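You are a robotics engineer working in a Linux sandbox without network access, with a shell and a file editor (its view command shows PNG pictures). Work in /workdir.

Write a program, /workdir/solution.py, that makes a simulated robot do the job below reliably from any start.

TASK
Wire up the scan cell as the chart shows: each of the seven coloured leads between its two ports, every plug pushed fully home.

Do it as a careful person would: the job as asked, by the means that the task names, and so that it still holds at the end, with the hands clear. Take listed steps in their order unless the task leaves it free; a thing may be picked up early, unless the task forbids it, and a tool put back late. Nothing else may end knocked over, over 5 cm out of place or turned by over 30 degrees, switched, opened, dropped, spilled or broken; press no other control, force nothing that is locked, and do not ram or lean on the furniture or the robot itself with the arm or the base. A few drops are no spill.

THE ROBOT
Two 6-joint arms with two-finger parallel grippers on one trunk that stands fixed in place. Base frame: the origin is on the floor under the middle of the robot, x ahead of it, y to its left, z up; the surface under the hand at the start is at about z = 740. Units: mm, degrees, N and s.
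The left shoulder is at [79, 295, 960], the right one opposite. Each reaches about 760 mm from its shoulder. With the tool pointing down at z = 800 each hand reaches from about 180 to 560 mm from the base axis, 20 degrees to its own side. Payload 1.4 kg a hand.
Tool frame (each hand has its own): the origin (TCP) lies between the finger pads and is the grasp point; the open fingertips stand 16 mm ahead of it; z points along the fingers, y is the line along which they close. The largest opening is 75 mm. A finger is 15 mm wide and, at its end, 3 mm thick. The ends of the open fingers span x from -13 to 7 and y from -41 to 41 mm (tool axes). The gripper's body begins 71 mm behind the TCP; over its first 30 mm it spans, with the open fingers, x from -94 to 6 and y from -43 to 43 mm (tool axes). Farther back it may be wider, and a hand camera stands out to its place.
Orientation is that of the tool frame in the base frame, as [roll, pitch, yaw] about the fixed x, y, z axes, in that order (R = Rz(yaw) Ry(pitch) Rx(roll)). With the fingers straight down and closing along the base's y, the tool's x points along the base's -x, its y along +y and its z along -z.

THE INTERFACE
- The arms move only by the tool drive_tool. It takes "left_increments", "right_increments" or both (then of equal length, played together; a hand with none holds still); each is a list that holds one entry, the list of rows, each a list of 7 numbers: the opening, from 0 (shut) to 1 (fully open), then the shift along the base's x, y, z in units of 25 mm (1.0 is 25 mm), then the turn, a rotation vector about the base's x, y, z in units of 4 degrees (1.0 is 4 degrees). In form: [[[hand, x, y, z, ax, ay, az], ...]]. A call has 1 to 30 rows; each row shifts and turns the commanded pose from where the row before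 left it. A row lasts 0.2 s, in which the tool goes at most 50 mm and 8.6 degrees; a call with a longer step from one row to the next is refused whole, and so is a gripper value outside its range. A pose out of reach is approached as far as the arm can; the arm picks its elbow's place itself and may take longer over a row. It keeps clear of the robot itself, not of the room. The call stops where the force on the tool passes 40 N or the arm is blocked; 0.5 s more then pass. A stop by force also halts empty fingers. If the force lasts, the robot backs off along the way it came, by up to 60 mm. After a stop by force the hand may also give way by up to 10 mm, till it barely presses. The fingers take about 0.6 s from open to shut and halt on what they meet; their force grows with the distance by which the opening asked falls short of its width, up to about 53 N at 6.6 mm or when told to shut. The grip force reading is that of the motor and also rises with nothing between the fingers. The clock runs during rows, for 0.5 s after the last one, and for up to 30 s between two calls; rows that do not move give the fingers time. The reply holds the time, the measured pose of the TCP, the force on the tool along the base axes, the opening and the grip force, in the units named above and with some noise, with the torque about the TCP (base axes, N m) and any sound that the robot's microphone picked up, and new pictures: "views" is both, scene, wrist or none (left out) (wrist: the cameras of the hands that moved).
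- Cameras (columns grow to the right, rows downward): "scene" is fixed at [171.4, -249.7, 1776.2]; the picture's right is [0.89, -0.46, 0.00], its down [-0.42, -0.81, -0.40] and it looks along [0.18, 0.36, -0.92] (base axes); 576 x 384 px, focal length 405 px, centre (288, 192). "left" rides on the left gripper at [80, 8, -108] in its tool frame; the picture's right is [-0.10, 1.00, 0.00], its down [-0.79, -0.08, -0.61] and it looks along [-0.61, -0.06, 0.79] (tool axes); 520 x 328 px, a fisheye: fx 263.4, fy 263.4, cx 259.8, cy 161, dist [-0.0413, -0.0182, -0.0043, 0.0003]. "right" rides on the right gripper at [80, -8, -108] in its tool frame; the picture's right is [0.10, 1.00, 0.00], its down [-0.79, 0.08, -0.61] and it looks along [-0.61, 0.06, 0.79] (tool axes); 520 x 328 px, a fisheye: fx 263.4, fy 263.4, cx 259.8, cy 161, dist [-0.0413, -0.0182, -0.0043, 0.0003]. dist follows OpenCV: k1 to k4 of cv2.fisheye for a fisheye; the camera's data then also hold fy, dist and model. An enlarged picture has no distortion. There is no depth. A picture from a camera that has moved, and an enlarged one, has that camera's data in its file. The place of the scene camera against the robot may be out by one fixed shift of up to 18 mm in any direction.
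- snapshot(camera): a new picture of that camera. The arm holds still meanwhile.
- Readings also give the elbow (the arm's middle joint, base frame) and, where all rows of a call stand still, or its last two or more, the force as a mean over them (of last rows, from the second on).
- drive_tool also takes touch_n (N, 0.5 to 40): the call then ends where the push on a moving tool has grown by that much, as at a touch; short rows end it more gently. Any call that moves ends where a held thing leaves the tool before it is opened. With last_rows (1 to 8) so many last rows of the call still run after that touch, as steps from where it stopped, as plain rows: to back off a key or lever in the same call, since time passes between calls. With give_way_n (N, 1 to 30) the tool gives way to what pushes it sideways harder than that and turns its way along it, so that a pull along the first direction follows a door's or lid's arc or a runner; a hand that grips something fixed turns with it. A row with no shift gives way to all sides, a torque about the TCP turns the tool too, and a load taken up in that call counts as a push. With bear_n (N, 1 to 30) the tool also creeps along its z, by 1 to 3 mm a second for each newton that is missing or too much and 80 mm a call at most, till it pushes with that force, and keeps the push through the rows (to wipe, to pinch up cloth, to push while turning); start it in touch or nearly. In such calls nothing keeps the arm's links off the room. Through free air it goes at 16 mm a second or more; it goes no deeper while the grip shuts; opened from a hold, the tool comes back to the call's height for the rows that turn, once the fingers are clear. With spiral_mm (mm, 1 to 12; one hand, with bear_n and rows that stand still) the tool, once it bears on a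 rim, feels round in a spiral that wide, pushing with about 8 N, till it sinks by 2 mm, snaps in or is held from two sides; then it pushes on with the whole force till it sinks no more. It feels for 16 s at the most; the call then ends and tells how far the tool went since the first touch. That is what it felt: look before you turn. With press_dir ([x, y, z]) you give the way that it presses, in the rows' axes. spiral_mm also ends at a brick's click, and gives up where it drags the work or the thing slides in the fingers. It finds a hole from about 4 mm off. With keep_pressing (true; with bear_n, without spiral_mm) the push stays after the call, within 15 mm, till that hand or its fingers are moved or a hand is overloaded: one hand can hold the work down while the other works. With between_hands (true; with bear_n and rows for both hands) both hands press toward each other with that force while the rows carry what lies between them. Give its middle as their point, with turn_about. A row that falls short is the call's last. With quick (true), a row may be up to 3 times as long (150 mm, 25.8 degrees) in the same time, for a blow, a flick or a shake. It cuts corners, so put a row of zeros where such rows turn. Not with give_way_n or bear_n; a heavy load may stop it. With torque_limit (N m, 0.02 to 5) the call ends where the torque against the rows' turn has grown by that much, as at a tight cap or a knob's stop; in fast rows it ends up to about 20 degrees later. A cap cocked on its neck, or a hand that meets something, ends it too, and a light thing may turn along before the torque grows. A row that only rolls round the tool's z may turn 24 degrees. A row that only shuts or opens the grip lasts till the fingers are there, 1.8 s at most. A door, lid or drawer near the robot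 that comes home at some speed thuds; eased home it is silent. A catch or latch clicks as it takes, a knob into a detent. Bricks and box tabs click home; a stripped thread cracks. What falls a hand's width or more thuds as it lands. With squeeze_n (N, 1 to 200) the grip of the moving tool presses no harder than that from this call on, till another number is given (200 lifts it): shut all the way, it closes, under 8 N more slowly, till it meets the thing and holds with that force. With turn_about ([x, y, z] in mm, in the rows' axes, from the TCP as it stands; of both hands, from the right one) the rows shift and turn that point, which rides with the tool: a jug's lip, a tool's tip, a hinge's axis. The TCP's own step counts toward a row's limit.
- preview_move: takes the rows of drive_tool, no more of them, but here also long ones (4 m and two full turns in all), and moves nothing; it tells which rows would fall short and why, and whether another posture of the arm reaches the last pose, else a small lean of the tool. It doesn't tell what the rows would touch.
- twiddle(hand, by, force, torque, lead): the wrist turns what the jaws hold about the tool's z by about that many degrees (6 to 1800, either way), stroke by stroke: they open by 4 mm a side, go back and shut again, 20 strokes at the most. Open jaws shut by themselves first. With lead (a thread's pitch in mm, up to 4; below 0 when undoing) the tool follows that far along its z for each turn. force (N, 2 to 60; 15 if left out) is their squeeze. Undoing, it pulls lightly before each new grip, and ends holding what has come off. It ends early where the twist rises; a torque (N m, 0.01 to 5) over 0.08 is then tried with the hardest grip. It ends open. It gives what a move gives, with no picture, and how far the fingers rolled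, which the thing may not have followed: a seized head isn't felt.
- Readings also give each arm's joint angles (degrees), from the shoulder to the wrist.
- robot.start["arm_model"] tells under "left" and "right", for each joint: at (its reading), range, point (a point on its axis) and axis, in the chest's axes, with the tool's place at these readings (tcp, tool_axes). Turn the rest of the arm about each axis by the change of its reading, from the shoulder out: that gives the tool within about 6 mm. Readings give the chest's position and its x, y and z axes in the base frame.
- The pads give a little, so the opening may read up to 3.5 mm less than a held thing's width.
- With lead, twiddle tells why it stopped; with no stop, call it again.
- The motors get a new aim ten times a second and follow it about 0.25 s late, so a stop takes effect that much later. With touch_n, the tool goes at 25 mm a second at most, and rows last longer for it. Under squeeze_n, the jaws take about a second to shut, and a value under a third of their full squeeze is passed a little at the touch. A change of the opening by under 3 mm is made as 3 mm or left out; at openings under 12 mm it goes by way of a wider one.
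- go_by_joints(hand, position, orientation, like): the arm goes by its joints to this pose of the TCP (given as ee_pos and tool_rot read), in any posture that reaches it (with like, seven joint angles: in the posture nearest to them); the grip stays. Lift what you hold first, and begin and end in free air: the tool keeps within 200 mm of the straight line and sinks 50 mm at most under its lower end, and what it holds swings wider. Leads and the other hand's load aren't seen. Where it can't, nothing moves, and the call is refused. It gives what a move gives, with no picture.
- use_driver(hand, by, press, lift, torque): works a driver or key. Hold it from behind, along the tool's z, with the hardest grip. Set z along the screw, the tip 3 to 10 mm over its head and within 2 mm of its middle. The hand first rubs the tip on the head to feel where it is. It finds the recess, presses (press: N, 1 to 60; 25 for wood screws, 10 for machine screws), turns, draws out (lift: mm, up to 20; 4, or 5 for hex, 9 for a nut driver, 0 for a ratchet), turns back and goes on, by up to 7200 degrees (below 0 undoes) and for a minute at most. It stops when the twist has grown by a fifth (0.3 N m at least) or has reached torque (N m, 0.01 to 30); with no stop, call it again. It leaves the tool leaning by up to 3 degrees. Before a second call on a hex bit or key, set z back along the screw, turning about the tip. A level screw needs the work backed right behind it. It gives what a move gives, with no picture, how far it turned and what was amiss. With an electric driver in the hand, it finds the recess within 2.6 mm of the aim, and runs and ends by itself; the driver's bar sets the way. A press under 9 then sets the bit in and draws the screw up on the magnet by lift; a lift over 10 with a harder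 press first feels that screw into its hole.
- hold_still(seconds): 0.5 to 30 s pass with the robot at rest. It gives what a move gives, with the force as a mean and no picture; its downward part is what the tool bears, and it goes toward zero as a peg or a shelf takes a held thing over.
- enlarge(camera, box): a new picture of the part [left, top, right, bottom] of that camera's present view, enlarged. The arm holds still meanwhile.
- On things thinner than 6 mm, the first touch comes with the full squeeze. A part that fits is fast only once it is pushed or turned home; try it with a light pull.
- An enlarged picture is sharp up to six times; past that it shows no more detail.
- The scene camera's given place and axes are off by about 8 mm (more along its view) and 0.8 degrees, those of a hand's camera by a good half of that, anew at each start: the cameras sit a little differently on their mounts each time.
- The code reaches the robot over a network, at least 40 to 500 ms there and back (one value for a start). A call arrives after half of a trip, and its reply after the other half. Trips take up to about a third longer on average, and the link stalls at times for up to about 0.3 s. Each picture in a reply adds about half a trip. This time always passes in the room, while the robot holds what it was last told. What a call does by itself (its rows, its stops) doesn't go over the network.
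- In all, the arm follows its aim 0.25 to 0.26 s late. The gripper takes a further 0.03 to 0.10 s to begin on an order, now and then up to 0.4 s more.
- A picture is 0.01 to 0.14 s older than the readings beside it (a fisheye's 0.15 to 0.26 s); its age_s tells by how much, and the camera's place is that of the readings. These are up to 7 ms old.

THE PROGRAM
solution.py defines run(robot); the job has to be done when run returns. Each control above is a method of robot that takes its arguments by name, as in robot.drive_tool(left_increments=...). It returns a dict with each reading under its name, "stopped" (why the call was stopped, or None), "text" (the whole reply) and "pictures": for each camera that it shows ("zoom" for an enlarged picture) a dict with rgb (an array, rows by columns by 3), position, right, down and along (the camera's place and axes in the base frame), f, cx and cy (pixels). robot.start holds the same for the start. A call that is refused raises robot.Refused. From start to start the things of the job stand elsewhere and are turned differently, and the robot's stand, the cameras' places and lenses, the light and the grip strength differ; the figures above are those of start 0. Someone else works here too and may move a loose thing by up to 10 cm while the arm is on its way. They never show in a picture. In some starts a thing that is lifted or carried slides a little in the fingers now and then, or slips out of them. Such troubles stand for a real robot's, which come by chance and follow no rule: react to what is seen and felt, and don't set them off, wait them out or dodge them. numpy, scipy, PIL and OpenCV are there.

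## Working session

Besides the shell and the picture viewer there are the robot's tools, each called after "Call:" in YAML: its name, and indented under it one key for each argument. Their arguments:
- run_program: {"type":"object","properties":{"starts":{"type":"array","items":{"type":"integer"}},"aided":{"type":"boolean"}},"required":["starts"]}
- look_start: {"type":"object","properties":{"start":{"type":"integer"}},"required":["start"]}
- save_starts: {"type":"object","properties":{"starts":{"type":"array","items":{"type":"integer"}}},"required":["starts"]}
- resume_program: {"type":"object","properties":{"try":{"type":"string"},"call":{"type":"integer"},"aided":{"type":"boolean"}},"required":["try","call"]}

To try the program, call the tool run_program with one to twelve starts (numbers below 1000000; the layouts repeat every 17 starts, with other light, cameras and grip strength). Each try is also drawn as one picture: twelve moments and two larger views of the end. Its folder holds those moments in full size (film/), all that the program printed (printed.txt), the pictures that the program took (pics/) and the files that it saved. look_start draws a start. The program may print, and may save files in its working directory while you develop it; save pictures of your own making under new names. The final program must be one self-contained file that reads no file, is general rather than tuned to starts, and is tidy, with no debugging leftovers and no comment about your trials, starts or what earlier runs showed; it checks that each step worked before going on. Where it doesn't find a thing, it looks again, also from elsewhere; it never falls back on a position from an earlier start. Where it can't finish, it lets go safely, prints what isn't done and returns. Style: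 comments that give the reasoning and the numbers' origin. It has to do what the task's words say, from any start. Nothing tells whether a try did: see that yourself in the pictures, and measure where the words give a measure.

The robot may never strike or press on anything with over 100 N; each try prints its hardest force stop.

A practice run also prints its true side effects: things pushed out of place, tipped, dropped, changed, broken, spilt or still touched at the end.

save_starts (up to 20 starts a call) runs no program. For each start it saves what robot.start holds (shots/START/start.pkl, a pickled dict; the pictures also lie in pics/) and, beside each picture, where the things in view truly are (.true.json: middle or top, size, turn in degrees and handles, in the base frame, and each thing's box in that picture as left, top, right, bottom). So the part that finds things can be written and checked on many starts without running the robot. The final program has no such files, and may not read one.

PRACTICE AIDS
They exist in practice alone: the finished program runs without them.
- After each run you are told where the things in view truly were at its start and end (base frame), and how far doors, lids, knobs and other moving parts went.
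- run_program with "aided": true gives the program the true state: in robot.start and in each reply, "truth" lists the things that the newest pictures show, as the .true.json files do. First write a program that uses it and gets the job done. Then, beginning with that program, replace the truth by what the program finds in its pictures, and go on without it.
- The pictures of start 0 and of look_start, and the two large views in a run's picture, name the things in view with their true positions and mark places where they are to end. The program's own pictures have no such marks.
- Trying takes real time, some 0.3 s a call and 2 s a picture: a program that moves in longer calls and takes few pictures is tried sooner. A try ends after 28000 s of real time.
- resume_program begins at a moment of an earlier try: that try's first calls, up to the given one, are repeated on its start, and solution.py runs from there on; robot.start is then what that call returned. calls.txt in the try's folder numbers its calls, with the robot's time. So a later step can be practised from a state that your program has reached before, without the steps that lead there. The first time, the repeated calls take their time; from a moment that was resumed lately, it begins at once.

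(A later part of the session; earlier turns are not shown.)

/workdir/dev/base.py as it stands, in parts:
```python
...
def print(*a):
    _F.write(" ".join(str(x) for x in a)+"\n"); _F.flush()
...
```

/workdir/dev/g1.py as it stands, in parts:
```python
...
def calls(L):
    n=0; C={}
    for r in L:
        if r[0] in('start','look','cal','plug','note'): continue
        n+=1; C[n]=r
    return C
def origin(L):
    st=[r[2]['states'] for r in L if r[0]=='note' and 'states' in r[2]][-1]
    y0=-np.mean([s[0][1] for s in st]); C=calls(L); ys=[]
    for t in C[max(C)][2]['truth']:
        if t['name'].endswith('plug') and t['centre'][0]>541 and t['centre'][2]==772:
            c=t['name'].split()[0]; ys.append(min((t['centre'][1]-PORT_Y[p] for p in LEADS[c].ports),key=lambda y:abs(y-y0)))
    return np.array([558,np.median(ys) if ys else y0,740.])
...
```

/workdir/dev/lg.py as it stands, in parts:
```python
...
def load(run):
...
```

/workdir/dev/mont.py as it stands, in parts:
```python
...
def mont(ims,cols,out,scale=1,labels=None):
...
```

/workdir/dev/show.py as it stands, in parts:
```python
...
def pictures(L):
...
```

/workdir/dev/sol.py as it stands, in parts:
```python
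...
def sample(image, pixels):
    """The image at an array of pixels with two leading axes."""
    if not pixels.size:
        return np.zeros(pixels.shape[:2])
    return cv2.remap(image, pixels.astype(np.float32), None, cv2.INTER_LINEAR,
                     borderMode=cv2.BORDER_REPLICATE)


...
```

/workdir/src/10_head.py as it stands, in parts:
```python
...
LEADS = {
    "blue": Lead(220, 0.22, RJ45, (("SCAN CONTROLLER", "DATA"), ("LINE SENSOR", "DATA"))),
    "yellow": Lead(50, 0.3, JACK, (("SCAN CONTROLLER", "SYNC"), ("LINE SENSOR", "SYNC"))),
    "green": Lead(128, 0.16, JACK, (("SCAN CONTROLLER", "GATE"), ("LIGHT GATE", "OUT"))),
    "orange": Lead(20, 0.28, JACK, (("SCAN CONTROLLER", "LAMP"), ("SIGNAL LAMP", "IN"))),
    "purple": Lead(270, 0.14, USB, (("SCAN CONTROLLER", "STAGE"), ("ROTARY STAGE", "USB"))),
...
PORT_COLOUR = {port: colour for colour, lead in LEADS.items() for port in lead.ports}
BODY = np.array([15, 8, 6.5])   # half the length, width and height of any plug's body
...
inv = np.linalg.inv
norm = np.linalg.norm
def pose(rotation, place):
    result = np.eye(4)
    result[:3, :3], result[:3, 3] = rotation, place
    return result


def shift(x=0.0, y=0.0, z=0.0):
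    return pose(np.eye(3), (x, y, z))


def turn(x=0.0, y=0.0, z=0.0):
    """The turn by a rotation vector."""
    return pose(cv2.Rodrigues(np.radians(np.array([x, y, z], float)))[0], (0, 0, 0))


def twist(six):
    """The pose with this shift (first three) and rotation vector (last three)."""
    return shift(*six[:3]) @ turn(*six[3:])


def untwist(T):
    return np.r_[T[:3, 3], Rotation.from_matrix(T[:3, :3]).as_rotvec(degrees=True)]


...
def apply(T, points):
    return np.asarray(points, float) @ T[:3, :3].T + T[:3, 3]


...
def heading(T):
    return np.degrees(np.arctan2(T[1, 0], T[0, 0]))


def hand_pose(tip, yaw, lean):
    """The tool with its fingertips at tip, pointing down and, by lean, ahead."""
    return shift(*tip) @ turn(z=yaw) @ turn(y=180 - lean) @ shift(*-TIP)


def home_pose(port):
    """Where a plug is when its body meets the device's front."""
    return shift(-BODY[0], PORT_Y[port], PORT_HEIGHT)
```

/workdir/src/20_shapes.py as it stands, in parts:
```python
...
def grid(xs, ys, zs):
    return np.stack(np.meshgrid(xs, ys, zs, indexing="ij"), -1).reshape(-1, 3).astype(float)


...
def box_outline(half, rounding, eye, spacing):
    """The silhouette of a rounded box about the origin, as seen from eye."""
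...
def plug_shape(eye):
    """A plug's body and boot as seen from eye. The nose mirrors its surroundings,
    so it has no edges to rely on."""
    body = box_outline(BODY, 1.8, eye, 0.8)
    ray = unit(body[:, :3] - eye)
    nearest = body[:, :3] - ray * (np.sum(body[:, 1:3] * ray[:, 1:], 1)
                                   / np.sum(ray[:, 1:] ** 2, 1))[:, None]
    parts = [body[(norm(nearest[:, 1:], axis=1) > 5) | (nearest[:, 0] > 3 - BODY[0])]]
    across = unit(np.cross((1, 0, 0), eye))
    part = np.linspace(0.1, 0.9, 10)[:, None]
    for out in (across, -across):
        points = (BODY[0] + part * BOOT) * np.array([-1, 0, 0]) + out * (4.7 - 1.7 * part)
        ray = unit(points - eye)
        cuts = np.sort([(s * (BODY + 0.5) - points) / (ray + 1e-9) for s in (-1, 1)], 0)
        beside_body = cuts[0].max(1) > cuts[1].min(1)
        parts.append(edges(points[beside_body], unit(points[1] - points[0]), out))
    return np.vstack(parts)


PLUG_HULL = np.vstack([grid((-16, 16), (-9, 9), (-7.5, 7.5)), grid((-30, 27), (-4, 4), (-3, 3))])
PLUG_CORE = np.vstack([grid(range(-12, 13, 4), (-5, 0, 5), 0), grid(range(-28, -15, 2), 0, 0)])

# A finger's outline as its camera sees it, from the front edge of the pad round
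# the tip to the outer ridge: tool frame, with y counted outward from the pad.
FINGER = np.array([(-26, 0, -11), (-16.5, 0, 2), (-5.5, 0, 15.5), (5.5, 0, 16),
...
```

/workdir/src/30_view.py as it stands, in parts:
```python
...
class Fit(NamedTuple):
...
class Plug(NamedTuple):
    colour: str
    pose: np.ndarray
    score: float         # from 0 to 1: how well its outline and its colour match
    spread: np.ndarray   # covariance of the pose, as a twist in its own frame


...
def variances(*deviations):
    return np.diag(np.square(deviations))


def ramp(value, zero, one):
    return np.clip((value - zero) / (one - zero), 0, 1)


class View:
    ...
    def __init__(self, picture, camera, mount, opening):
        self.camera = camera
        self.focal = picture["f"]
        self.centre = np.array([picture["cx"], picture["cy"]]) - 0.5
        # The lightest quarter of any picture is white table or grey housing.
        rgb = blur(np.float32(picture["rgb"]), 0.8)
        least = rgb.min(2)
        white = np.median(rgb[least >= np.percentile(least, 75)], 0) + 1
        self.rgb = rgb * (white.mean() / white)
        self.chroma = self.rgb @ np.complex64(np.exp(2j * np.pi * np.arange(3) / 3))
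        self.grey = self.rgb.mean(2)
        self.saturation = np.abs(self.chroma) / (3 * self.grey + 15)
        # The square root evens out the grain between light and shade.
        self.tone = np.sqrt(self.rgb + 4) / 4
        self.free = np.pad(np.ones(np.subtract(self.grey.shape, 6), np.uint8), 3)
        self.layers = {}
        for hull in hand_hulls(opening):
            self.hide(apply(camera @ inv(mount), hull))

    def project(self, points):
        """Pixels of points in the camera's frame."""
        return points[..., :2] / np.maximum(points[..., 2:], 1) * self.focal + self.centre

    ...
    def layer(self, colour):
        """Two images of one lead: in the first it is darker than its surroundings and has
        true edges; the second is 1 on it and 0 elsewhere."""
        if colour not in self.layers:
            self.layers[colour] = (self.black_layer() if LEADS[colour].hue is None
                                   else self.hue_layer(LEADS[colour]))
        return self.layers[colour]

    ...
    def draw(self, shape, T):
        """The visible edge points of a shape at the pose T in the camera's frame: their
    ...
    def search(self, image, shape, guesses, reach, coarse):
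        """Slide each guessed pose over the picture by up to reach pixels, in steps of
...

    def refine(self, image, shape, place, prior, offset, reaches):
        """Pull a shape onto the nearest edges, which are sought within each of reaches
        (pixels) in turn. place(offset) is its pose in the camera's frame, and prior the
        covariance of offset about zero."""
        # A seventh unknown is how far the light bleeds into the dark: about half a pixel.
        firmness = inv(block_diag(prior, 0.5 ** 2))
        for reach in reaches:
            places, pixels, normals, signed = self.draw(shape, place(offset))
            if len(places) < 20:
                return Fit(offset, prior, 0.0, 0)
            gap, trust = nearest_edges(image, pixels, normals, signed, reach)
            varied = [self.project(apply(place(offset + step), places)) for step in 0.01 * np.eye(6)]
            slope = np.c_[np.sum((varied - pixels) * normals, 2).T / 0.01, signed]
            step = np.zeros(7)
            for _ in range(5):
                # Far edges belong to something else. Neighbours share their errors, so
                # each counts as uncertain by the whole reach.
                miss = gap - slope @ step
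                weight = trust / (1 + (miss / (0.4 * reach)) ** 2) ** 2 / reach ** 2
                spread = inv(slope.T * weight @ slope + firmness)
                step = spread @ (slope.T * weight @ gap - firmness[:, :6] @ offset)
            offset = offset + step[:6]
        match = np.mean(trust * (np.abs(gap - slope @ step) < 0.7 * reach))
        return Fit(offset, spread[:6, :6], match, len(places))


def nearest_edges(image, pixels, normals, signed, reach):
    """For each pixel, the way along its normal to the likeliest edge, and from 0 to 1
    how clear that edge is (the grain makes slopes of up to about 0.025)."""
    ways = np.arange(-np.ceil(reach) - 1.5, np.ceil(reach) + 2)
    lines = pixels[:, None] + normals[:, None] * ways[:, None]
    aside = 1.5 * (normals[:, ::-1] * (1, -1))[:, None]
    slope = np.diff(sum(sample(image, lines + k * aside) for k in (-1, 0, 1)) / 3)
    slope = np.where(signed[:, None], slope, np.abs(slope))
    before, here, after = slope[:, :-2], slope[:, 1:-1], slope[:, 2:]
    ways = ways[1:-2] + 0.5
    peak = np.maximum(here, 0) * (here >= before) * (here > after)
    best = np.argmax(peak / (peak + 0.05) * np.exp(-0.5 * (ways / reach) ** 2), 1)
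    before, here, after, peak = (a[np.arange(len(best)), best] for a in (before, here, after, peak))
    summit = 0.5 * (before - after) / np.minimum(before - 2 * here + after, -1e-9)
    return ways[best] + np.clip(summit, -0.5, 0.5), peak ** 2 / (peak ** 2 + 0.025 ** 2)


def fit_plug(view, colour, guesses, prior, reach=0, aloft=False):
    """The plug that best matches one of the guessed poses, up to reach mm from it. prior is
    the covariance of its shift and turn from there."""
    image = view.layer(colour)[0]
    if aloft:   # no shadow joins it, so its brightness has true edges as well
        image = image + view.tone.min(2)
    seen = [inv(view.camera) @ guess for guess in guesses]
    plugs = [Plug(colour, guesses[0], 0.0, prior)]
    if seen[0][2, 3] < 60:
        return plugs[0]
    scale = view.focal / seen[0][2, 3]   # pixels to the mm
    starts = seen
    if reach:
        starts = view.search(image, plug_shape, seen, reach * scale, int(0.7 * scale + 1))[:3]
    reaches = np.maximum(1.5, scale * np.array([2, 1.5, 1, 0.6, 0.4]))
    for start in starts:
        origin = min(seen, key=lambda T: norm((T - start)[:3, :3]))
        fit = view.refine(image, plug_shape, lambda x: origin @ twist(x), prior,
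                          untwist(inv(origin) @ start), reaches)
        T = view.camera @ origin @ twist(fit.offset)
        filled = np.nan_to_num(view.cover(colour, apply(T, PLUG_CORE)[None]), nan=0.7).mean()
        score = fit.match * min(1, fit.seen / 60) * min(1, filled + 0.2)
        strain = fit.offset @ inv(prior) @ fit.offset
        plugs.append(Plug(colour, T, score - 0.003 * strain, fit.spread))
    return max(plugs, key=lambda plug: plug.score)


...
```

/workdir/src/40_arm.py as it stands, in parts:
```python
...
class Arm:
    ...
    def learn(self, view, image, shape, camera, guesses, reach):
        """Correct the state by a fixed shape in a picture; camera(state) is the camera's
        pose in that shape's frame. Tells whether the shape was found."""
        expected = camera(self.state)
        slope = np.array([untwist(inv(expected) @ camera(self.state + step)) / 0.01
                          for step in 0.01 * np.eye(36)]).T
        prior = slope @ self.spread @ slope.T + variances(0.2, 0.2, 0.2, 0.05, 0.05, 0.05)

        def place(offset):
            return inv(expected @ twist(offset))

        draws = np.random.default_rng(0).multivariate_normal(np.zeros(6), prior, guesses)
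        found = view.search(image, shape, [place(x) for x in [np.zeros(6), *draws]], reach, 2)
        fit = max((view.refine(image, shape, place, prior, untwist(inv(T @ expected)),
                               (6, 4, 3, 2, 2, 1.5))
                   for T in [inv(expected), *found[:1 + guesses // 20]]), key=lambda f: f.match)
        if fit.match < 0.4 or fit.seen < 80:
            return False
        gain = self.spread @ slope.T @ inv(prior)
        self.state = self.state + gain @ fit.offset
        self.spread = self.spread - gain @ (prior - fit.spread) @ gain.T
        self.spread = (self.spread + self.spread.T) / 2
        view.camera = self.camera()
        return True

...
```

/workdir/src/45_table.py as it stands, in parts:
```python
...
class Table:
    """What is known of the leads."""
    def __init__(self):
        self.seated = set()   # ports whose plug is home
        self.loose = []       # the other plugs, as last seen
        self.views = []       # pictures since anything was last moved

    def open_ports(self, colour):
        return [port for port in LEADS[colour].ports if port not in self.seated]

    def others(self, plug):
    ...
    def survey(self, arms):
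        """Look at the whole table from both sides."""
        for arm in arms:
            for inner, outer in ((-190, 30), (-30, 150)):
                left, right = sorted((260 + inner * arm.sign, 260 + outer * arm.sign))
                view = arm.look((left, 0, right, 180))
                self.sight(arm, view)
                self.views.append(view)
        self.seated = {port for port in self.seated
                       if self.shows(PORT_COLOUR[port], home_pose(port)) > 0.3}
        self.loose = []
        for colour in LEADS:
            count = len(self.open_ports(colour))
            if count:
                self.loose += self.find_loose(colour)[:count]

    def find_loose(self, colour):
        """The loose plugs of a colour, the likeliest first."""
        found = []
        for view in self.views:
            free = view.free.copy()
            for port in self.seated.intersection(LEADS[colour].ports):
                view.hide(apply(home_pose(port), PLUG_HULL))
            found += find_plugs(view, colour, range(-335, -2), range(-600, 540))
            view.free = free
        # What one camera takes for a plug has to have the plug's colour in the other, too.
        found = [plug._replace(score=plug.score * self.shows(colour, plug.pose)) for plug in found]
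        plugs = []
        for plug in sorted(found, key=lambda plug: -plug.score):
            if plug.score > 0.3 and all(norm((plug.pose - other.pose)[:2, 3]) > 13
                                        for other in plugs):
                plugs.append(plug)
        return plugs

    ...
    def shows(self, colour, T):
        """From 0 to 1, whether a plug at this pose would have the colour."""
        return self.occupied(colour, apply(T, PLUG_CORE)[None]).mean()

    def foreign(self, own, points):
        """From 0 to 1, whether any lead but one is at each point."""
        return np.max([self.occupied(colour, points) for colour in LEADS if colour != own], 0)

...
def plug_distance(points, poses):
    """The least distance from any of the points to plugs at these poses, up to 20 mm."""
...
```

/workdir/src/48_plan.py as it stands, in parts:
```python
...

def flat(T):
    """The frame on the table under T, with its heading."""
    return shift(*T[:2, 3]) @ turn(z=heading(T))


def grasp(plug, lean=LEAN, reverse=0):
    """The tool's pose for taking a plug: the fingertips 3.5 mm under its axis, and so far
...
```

View /workdir/tmp/a.png

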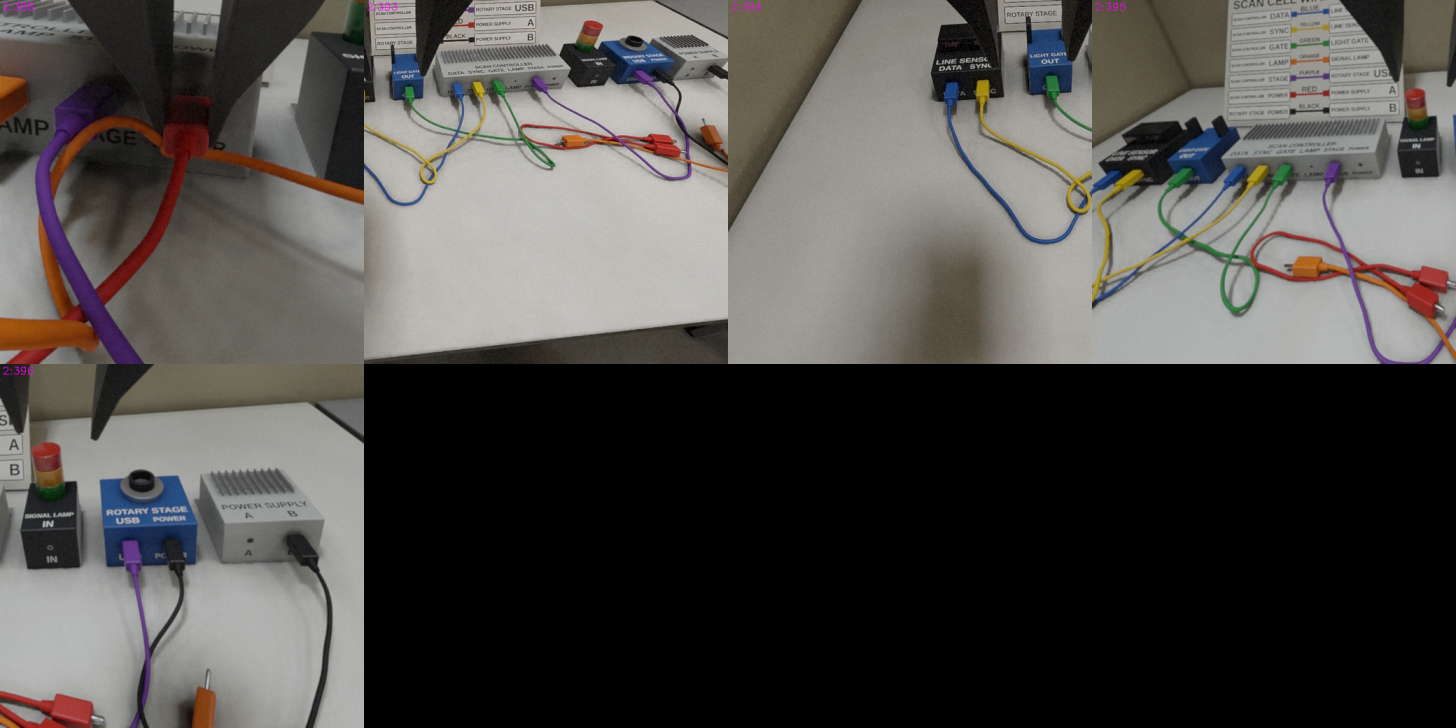

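```bash
cd /workdir && cp -r src old/src_v2 && python3 - <<'E'
p='src/30_view.py'; s=open(p).read()
a=s.index('    def refine(self'); b=s.index('def nearest_edges'); c=s.index('def fit_plug')
s=s[:a].rstrip()+'''

    def scale(self, T):
        """Pixels to the mm at a pose."""
        return self.focal / max((inv(self.camera) @ T)[2, 3], 60)

    def raised(self, T, z):
        """The pose T, moved along its line of sight to the height z."""
        ray = (self.camera - T)[:3, 3]
        return shift(*ray * (z - T[2, 3]) / ray[2]) @ T


'''+s[b:c]+'''def refine(sights, shape, prior, offset):
    """Pull a shape onto the nearest edges in one or more pictures. A sight consists of a view,
    its image, place(offset), which gives the shape's pose in the camera's frame, and the reach
    in pixels for each round. prior is the covariance of offset about zero."""
    # A seventh unknown is how far the light bleeds into the dark: about half a pixel.
    firmness = inv(block_diag(prior, 0.5 ** 2))
    for stage in range(len(sights[0][3])):
        rows = []
        for view, image, place, reaches in sights:
            places, pixels, normals, signed = view.draw(shape, place(offset))
            varied = [view.project(apply(place(offset + step), places)) for step in 0.01 * np.eye(6)]
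            rows.append(np.column_stack([
                np.sum((varied - pixels) * normals, 2).T / 0.01, signed,
                *nearest_edges(image, pixels, normals, signed, reaches[stage]),
                np.full(len(places), reaches[stage])]))
        rows = np.vstack(rows)
        if len(rows) < 20:
            return Fit(offset, prior, 0.0, 0)
        slope, (gap, trust, reach) = rows[:, :7], rows[:, 7:].T
        step = np.zeros(7)
        for _ in range(5):
            # Far edges belong to something else. Neighbours share their errors, so
            # each counts as uncertain by the whole reach.
            miss = gap - slope @ step
            weight = trust / (1 + (miss / (0.4 * reach)) ** 2) ** 2 / reach ** 2
            spread = inv(slope.T * weight @ slope + firmness)
            step = spread @ (slope.T * weight @ gap - firmness[:, :6] @ offset)
        offset = offset + step[:6]
    match = np.mean(trust * (np.abs(gap - slope @ step) < 0.7 * reach))
    return Fit(offset, spread[:6, :6], match, len(rows))


def occupied(views, colour, points):
    """From 0 to 1, whether a lead is at each point: all cameras that see it show so."""
    return np.nan_to_num(np.fmin.reduce([view.cover(colour, points) for view in views]))


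def shows(views, colour, T, points=PLUG_CORE):
    """From 0 to 1, whether a plug at this pose would have the colour."""
    cover = np.array([view.cover(colour, apply(T, points)[None]) for view in views])
    return np.nansum(cover) / max(np.isfinite(cover).sum(), 1)


def fit_plug(views, colour, guesses, prior, aloft=False):
    """The plug that best matches the pictures near one of the guessed poses. prior is the
    covariance of its shift and turn from there."""
    # Aloft no shadow joins it, so its brightness has true edges as well.
    images = [view.layer(colour)[0] + aloft * view.least for view in views]
    plugs = [Plug(colour, np.eye(4), 0.0)]
    for guess in guesses:
        sights = [(view, image, lambda x, T=inv(view.camera) @ guess: T @ twist(x),
                   np.maximum(1.5, view.scale(guess) * np.array([3, 2, 1.4, 1, 0.6, 0.4])))
                  for view, image in zip(views, images) if shows([view], colour, guess) > 0]
        if sights:
            fit = refine(sights, plug_shape, prior, np.zeros(6))
            T = guess @ twist(fit.offset)
            # The body looks the same from both ends: only the cable tells them apart.
            score = (fit.match * min(1, fit.seen / 60) * min(1, shows(views, colour, T) + 0.2)
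                     * (0.6 + 0.4 * ramp(shows(views, colour, T, PLUG_TAIL), 0.2, 0.7)))
            plugs.append(Plug(colour, T, score - 0.003 * fit.offset @ inv(prior) @ fit.offset))
    return max(plugs, key=lambda plug: plug.score)


def locate(views, view, colour, guesses, reach):
    """The plug that one of the views shows up to reach mm from a guessed pose."""
    scale = view.scale(guesses[0])
    found = view.search(view.layer(colour)[0], plug_shape, [inv(view.camera) @ T for T in guesses],
                        reach * scale, int(0.7 * scale + 1))
    found = [view.camera @ T for T in found[:3]]
    lying = fit_plug(views, colour, [flat(view.raised(T, BODY[2])) @ shift(z=BODY[2]) for T in found],
                     variances(5, 5, 0.5, 1, 1, 10))
    if lying.score > 0.8:
        return lying
    # It may rest on other leads, or its cable may have rolled it over.
    starts = [view.raised(T, z) @ turn(z=yaw) @ turn(y=pitch) for T in found for yaw in (0, 180)
              for z in (8, 12, 17, 23, 31) for pitch in (0, -18, 18)]
    starts.sort(key=lambda T: -shows(views, colour, T, np.vstack([PLUG_CORE, PLUG_TAIL])))
    tilted = fit_plug(views, colour, [T @ turn(x=roll) for T in starts[:4] for roll in (0, 45, 90, -45)],
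                      variances(5, 5, 5, 20, 10, 10))
    return tilted if tilted.score > lying.score + 0.06 and tilted.pose[2, 3] > 4 else lying


def find_plugs(views, view, colour, known):
    """The plugs of a colour that one of the views shows on the table, besides the known poses."""
    xs, ys = range(-360, -2), range(-640, 580)
    points = grid(xs, ys, BODY[2]).reshape(len(xs), len(ys), 3)
    # A body is 16 mm wide; a cable has 4, and two side by side have 8. Gaps of a cable's
    # width count half, as one may lie across the body.
    mask = np.uint8(view.cover(colour, points) > 0.5)
    closed = cv2.morphologyEx(mask, cv2.MORPH_CLOSE, np.ones((7, 7)))
    depth = sum(cv2.distanceTransform(m, cv2.DIST_L2, 5) for m in (mask, closed)) / 2
    depth[cv2.dilate(depth, np.ones((41, 41))) > 21] = 0   # a device or the floor
    points, depth = points[depth > 4.8], depth[depth > 4.8]

    def beside(T):
        hull = cv2.convexHull(np.float32(view.pixels(apply(T, PLUG_HULL))))
        return [cv2.pointPolygonTest(hull, pixel, False) < 0 for pixel in view.pixels(points)]

    for T in known:
        depth *= beside(T)
    plugs = []
    for _ in range(5):
        if not depth.any():
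            break
        middle = points[depth.argmax()]
        depth *= norm(points - middle, axis=1) > 9
        plug = locate(views, view, colour,
                      [shift(*middle) @ turn(z=yaw) for yaw in range(0, 360, 15)], 16)
        if plug.score > 0.3:
            plugs.append(plug)
            depth *= beside(plug.pose)
    return plugs
'''
s=s.replace("    spread: np.ndarray   # covariance of the pose, as a twist in its own frame\n","")
s=s.replace("        self.free = np.pad","        self.least = self.tone.min(2)\n        self.free = np.pad")
open(p,'w').write(s)
p='src/20_shapes.py'; s=open(p).read()
s=s.replace("    body = box_outline(BODY, 1.8, eye, 0.8)","    body = box_outline(BODY - 0.18, 1.8, eye, 0.8)   # its rounded edges fade out this much early")
s=s.replace("\n# A finger's outline","PLUG_TAIL = grid(range(-34, -21, 2), 0, 0)\n\n# A finger's outline")
open(p,'w').write(s)
p='src/48_plan.py'; s=open(p).read()
f='''def flat(T):
    """The frame on the table under T, with its heading."""
    return shift(*T[:2, 3]) @ turn(z=heading(T))


'''
s=s.replace(f,''); open(p,'w').write(s)
p='src/10_head.py'; s=open(p).read()
s=s.replace('def hand_pose',f+'def hand_pose'); open(p,'w').write(s)
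p='src/40_arm.py'; s=open(p).read()
s=s.replace('''view.refine(image, shape, place, prior, untwist(inv(T @ expected)),
                               (6, 4, 3, 2, 2, 1.5))''','''refine([(view, image, place, (6, 4, 3, 2, 2, 1.5))], shape, prior,
                          untwist(inv(T @ expected)))''')
open(p,'w').write(s)
p='src/45_table.py'; s=open(p).read()
a=s.index('    def find_loose'); b=s.index('    def foreign')
s=s[:a]+'''    def find_loose(self, colour):
        """The loose plugs of a colour, the likeliest first."""
        seated = [home_pose(port) for port in self.seated.intersection(LEADS[colour].ports)]
        found = []
        for view in self.views:
            sure = seated + [plug.pose for plug in found if plug.score > 0.75]
            if len(sure) < 2:
                found += find_plugs(self.views, view, colour, sure)
        plugs = []
        for plug in sorted(found, key=lambda plug: -plug.score):
            if plug_distance(plug.pose[None, :3, 3], seated + [other.pose for other in plugs]) > 3:
                plugs.append(plug)
        return plugs[:2 - len(seated)]

'''+s[b:]
s=s.replace("self.shows(PORT_COLOUR[port], home_pose(port))","shows(self.views, PORT_COLOUR[port], home_pose(port))").replace("self.occupied(colour","occupied(self.views, colour")
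s=s.replace('''        self.loose = []
        for colour in LEADS:
            count = len(self.open_ports(colour))
            if count:
                self.loose += self.find_loose(colour)[:count]
''','''        self.loose = [plug for colour in LEADS for plug in self.find_loose(colour)]
''')
open(p,'w').write(s)
E
bash build.sh dev/none.py; cat > dev/d3.py <<'E'
# detector benchmark against truth: d3.py RUN...
from g1 import *
import time
cv2.setNumThreads(1)
def err(p,t):
    c=apply(p.pose,((LEADS[p.colour].connector.nose-10)/2,0,0)); return c-t['c'],(heading(p.pose)-t['yaw'])%180-90
E=[];T=[];S=[]
for run in sys.argv[1:]:
    L=load(run); C=calls(L); O=origin(L); P=pictures(L); seen=set()
    for k,note in enumerate([r for r in L if r[0]=='note' and 'views' in r[2]]):
        t=Table(); t.views=[view(P[n]) for n in note[2]['views']]; t.seated=note[2]['seated']; t0=time.time()
        S+=[shows(t.views,PORT_COLOUR[q],home_pose(q)) for q in t.seated]
        for c in LEADS:
            f=t.find_loose(c); tr=[dict(x,c=np.array(x['centre'])-O) for x in C[note[1]][2]['truth'] if x['name']==c+' plug' and not(x['centre'][0]>538 and x['centre'][2]>768)]
            if len(f)<len(t.open_ports(c)): print(run[9:],k,c,'MISSING')
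            for p in f:
                key=(c,*np.round(p.pose[:2,3]/4))
                if key in seen: continue
                seen.add(key); rp=untwist(inv(flat(p.pose))@p.pose)[2:5]
                if len(tr)<len(t.open_ports(c)):
                    if p.score<.6: print(run[9:],k,c,'weak %.2f'%p.score,np.round(untwist(p.pose)[:2]),round(heading(p.pose)),np.round(rp))
                    continue
                x=min(tr,key=lambda x:norm(err(p,x)[0])); d,a=err(p,x); E.append([*d,a,p.score])
                if norm(d)>2.8 or abs(a)>5 or p.score<.55 or x['foot_top_z'][1]>755: print(run[9:],k,c[:3],'%.2f'%p.score,'err',np.round(d),round(a),'est',np.round(rp),'true',x['tilt'],np.array(x['foot_top_z'])-740)
        T.append(time.time()-t0)
E=np.array(E); print(len(E),np.median(E,0),np.percentile(abs(E),90,axis=0),'t',np.mean(T),max(T),'seated',np.percentile(S,[0,5,50]))
E
cd dev; (python3 d3.py 013_start{0,1} > ../tmp/o1 2>&1 & python3 d3.py 013_start{2,3} > ../tmp/o2 2>&1; wait); cat ../tmp/o1 ../tmp/o2 | sed 's/  */ /g; s/\. / /g'
```

```text
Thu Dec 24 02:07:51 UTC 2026
0 3 ora 0.66 err [-1 -1 3.] -1 est [ 22 -35 -1.] true 88 [11 27.]
0 4 yel 0.84 err [ 0 0 -0.] 2 est [ 8 84 10.] true 82 [-2 18.]
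0 4 ora 0.84 err [-1 0 0.] -1 est [ 9 102 3.] true 85 [-1 16.]
0 6 ora 0.87 err [-0 1 -0.] 0 est [8 1 2.] true 85 [-1 16.]
0 9 gre 0.55 err [ 0 -0 1.] 0 est [7 0 0.] true 90 [ 0 13.]
0 13 gre 0.87 err [-0 -0 -1.] 0 est [7 0 0.] true 84 [-1 17.]
0 14 gre 0.87 err [ 0 -1 -1.] -1 est [7 0 0.] true 84 [-1 17.]
0 21 gre 0.89 err [ 1 -0 -1.] -1 est [7 0 0.] true 85 [-1 17.]
0 23 ora 0.95 err [-5 3 17.] 0 est [ 22 67 -19.] true 90 [ 0 13.]
1 10 yel 0.95 err [ 1 0 -1.] 0 est [19 7 -4.] true 94 [12 29.]
1 11 yel 0.96 err [ 1 1 -1.] 0 est [19 7 -4.] true 94 [12 29.]
1 15 yel 0.97 err [ 1 0 -0.] 2 est [18 -3 -3.] true 96 [ 9 29.]
1 17 pur 0.96 err [ 1 -1 -2.] -1 est [15 22 -0.] true 91 [ 7 27.]
1 19 pur 0.98 err [ 1 1 -1.] 0 est [ 9 -45 1.] true 90 [ 0 20.]
1 22 ora 0.34 err [ 0 -0 1.] 1 est [ 7 -0 -0.] true 90 [ 0 13.]
1 22 pur 0.93 err [ 0 0 -1.] -7 est [ 14 -12 26.] true 64 [-4 33.]
1 23 ora 0.54 err [ 1 -0 1.] 1 est [7 0 0.] true 90 [ 0 13.]
1 23 pur 0.98 err [ 1 -0 -0.] -11 est [ 15 -47 11.] true 79 [ 1 30.]
95 [ 0.49 -0.19 0.59 0.01 0.94] [1.03 0.69 1.12 1.28 0.98] t 2.2127031634251275 4.215135335922241 seated [0.56 0.79 0.99]
2 0 pur 0.83 err [-3 0 6.] -5 est [12 62 12.] true 90 [ 0 13.]
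2 7 pur 0.93 err [-5 2 10.] -4 est [ 16 -12 11.] true 90 [ 0 13.]
2 8 pur 0.91 err [-9 3 16.] -5 est [ 22 -12 12.] true 90 [ 0 13.]
2 9 purple MISSING
2 10 purple MISSING
2 11 purple MISSING
2 11 red weak 0.45 [-184 -122.] -4 [7 0 0.]
2 15 pur 0.94 err [ 1 1 -0.] 1 est [8 7 8.] true 83 [-1 18.]
2 18 ora 0.97 err [-0 1 0.] -2 est [9 8 1.] true 92 [ 0 19.]
2 18 ora 0.64 err [ 6 4 -7.] 85 est [ 7 1 -5.] true 112 [-4 31.]
2 18 red MISSING
2 19 ora 0.98 err [ 1 -0 -1.] -89 est [ 13 93 -17.] true 111 [-4 31.]
2 19 red MISSING
2 20 ora 0.97 err [-0 0 0.] -89 est [ 14 93 -17.] true 112 [-4 31.]
2 20 ora 0.95 err [-0 -1 1.] 0 est [ 9 18 1.] true 90 [ 0 17.]
2 21 ora 0.97 err [ 1 -0 -1.] -2 est [ 6 -0 0.] true 86 [-1 16.]
2 21 ora 0.93 err [ 1 0 -1.] -7 est [ 12 33 -10.] true 101 [-2 28.]
2 23 ora 0.98 err [ 1 -1 -0.] -4 est [ 12 25 -10.] true 99 [ 0 26.]
3 7 yel 0.94 err [ 0 -0 1.] -26 est [ 9 83 -0.] true 90 [ 0 16.]
3 11 yel 0.94 err [ 0 -0 0.] -31 est [ 8 88 -0.] true 90 [ 0 16.]
3 16 yel 0.95 err [ 0 -0 0.] -32 est [ 8 90 -1.] true 90 [ 0 16.]
3 20 yel 0.97 err [ 1 -2 -0.] 20 est [ 8 93 -0.] true 90 [ 0 16.]
3 21 yel 0.81 err [ 1 -0 -0.] -18 est [ 8 91 0.] true 90 [ 0 16.]
3 22 yel 0.69 err [ 1 -0 -0.] 85 est [ 8 87 -0.] true 90 [ 0 16.]
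3 23 yel 0.66 err [1 1 2.] -3 est [11 81 -3.] true 90 [ 0 20.]
73 [ 0.54 -0.21 0.54 0.01 0.94] [ 1.31 0.86 1.13 19.41 0.98] t 2.132415463527044 3.6139211654663086 seated [0.71 0.89 1 ]
```

```bash
cd /workdir/dev && cat > d4.py <<'E'
# d4.py RUN k colour x y ... : crops of the survey views with masks
from g1 import *
ims=[];names=[]; a=sys.argv[1:]
while a:
    run,k,c,x,y=a[:5]; a=a[5:]; L=load(run); P=pictures(L); note=[r for r in L if r[0]=='note' and 'views' in r[2]][int(k)]
    vs=[view(P[n]) for n in note[2]['views']]
    for n,v in zip(note[2]['views'],vs):
        u,w=v.pixels(np.array([float(x),float(y),6]))
        if not(-10<u<v.grey.shape[1]+10 and 0<w<v.grey.shape[0]): continue
        px=grid(np.arange(50,-50,-.5),np.arange(50,-50,-.5),0)[:,[1,0]].reshape(200,200,2)+(u,w)
        ims.append(np.vstack([np.uint8(np.clip(sample(v.rgb,px)*1.2,0,255))[...,::-1],np.uint8(np.dstack([sample(v.layer(c)[1],px)*255]*2+[255-255*sample(v.free,px)]))])); names.append(n)
        print(n,[(round(p.score,2),np.round(p.pose[:3,3])) for p in find_plugs(vs,v,c,[])])
mont(ims,9,'/workdir/tmp/a.png',1,names)
E
python3 d4.py 013_start2 9 purple -135 -375 013_start2 11 red -170 -120 013_start2 18 red -150 -200 013_start0 23 orange -250 125
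```

```text
204 [(np.float64(0.93), array([-137., -355.,    8.])), (np.float64(0.93), array([-137., -355.,    8.]))]
207 [(np.float64(0.93), array([-138., -355.,    8.])), (np.float64(0.9), array([-142., -394.,   22.]))]
243 [(np.float64(0.81), array([-176., -107.,    7.])), (np.float64(0.81), array([-176., -107.,    7.])), (np.float64(0.4), array([-177., -119.,    8.])), (np.float64(0.45), array([-184., -122.,    7.]))]
245 [(np.float64(0.82), array([-185., -124.,    7.])), (np.float64(0.82), array([-185., -124.,    7.])), (np.float64(0.81), array([-176., -107.,    7.]))]
393 [(np.float64(0.87), array([-159., -204.,   11.])), (np.float64(0.88), array([-159., -204.,   11.])), (np.float64(0.85), array([-159., -204.,   11.])), (np.float64(0.86), array([-159., -204.,   11.])), (np.float64(0.51), array([-156., -196.,   11.]))]
395 [(np.float64(0.9), array([-159., -204.,   11.])), (np.float64(0.88), array([-159., -204.,   11.])), (np.float64(0.62), array([-139., -213.,    6.])), (np.float64(0.34), array([-134., -140.,    6.]))]
434 [(np.float64(0.8), array([-260.,  117.,    6.])), (np.float64(0.95), array([-249.,  137.,   22.]))]
436 [(np.float64(0.44), array([-243.,  124.,   10.])), (np.float64(0.39), array([-244.,  125.,    8.]))]
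```

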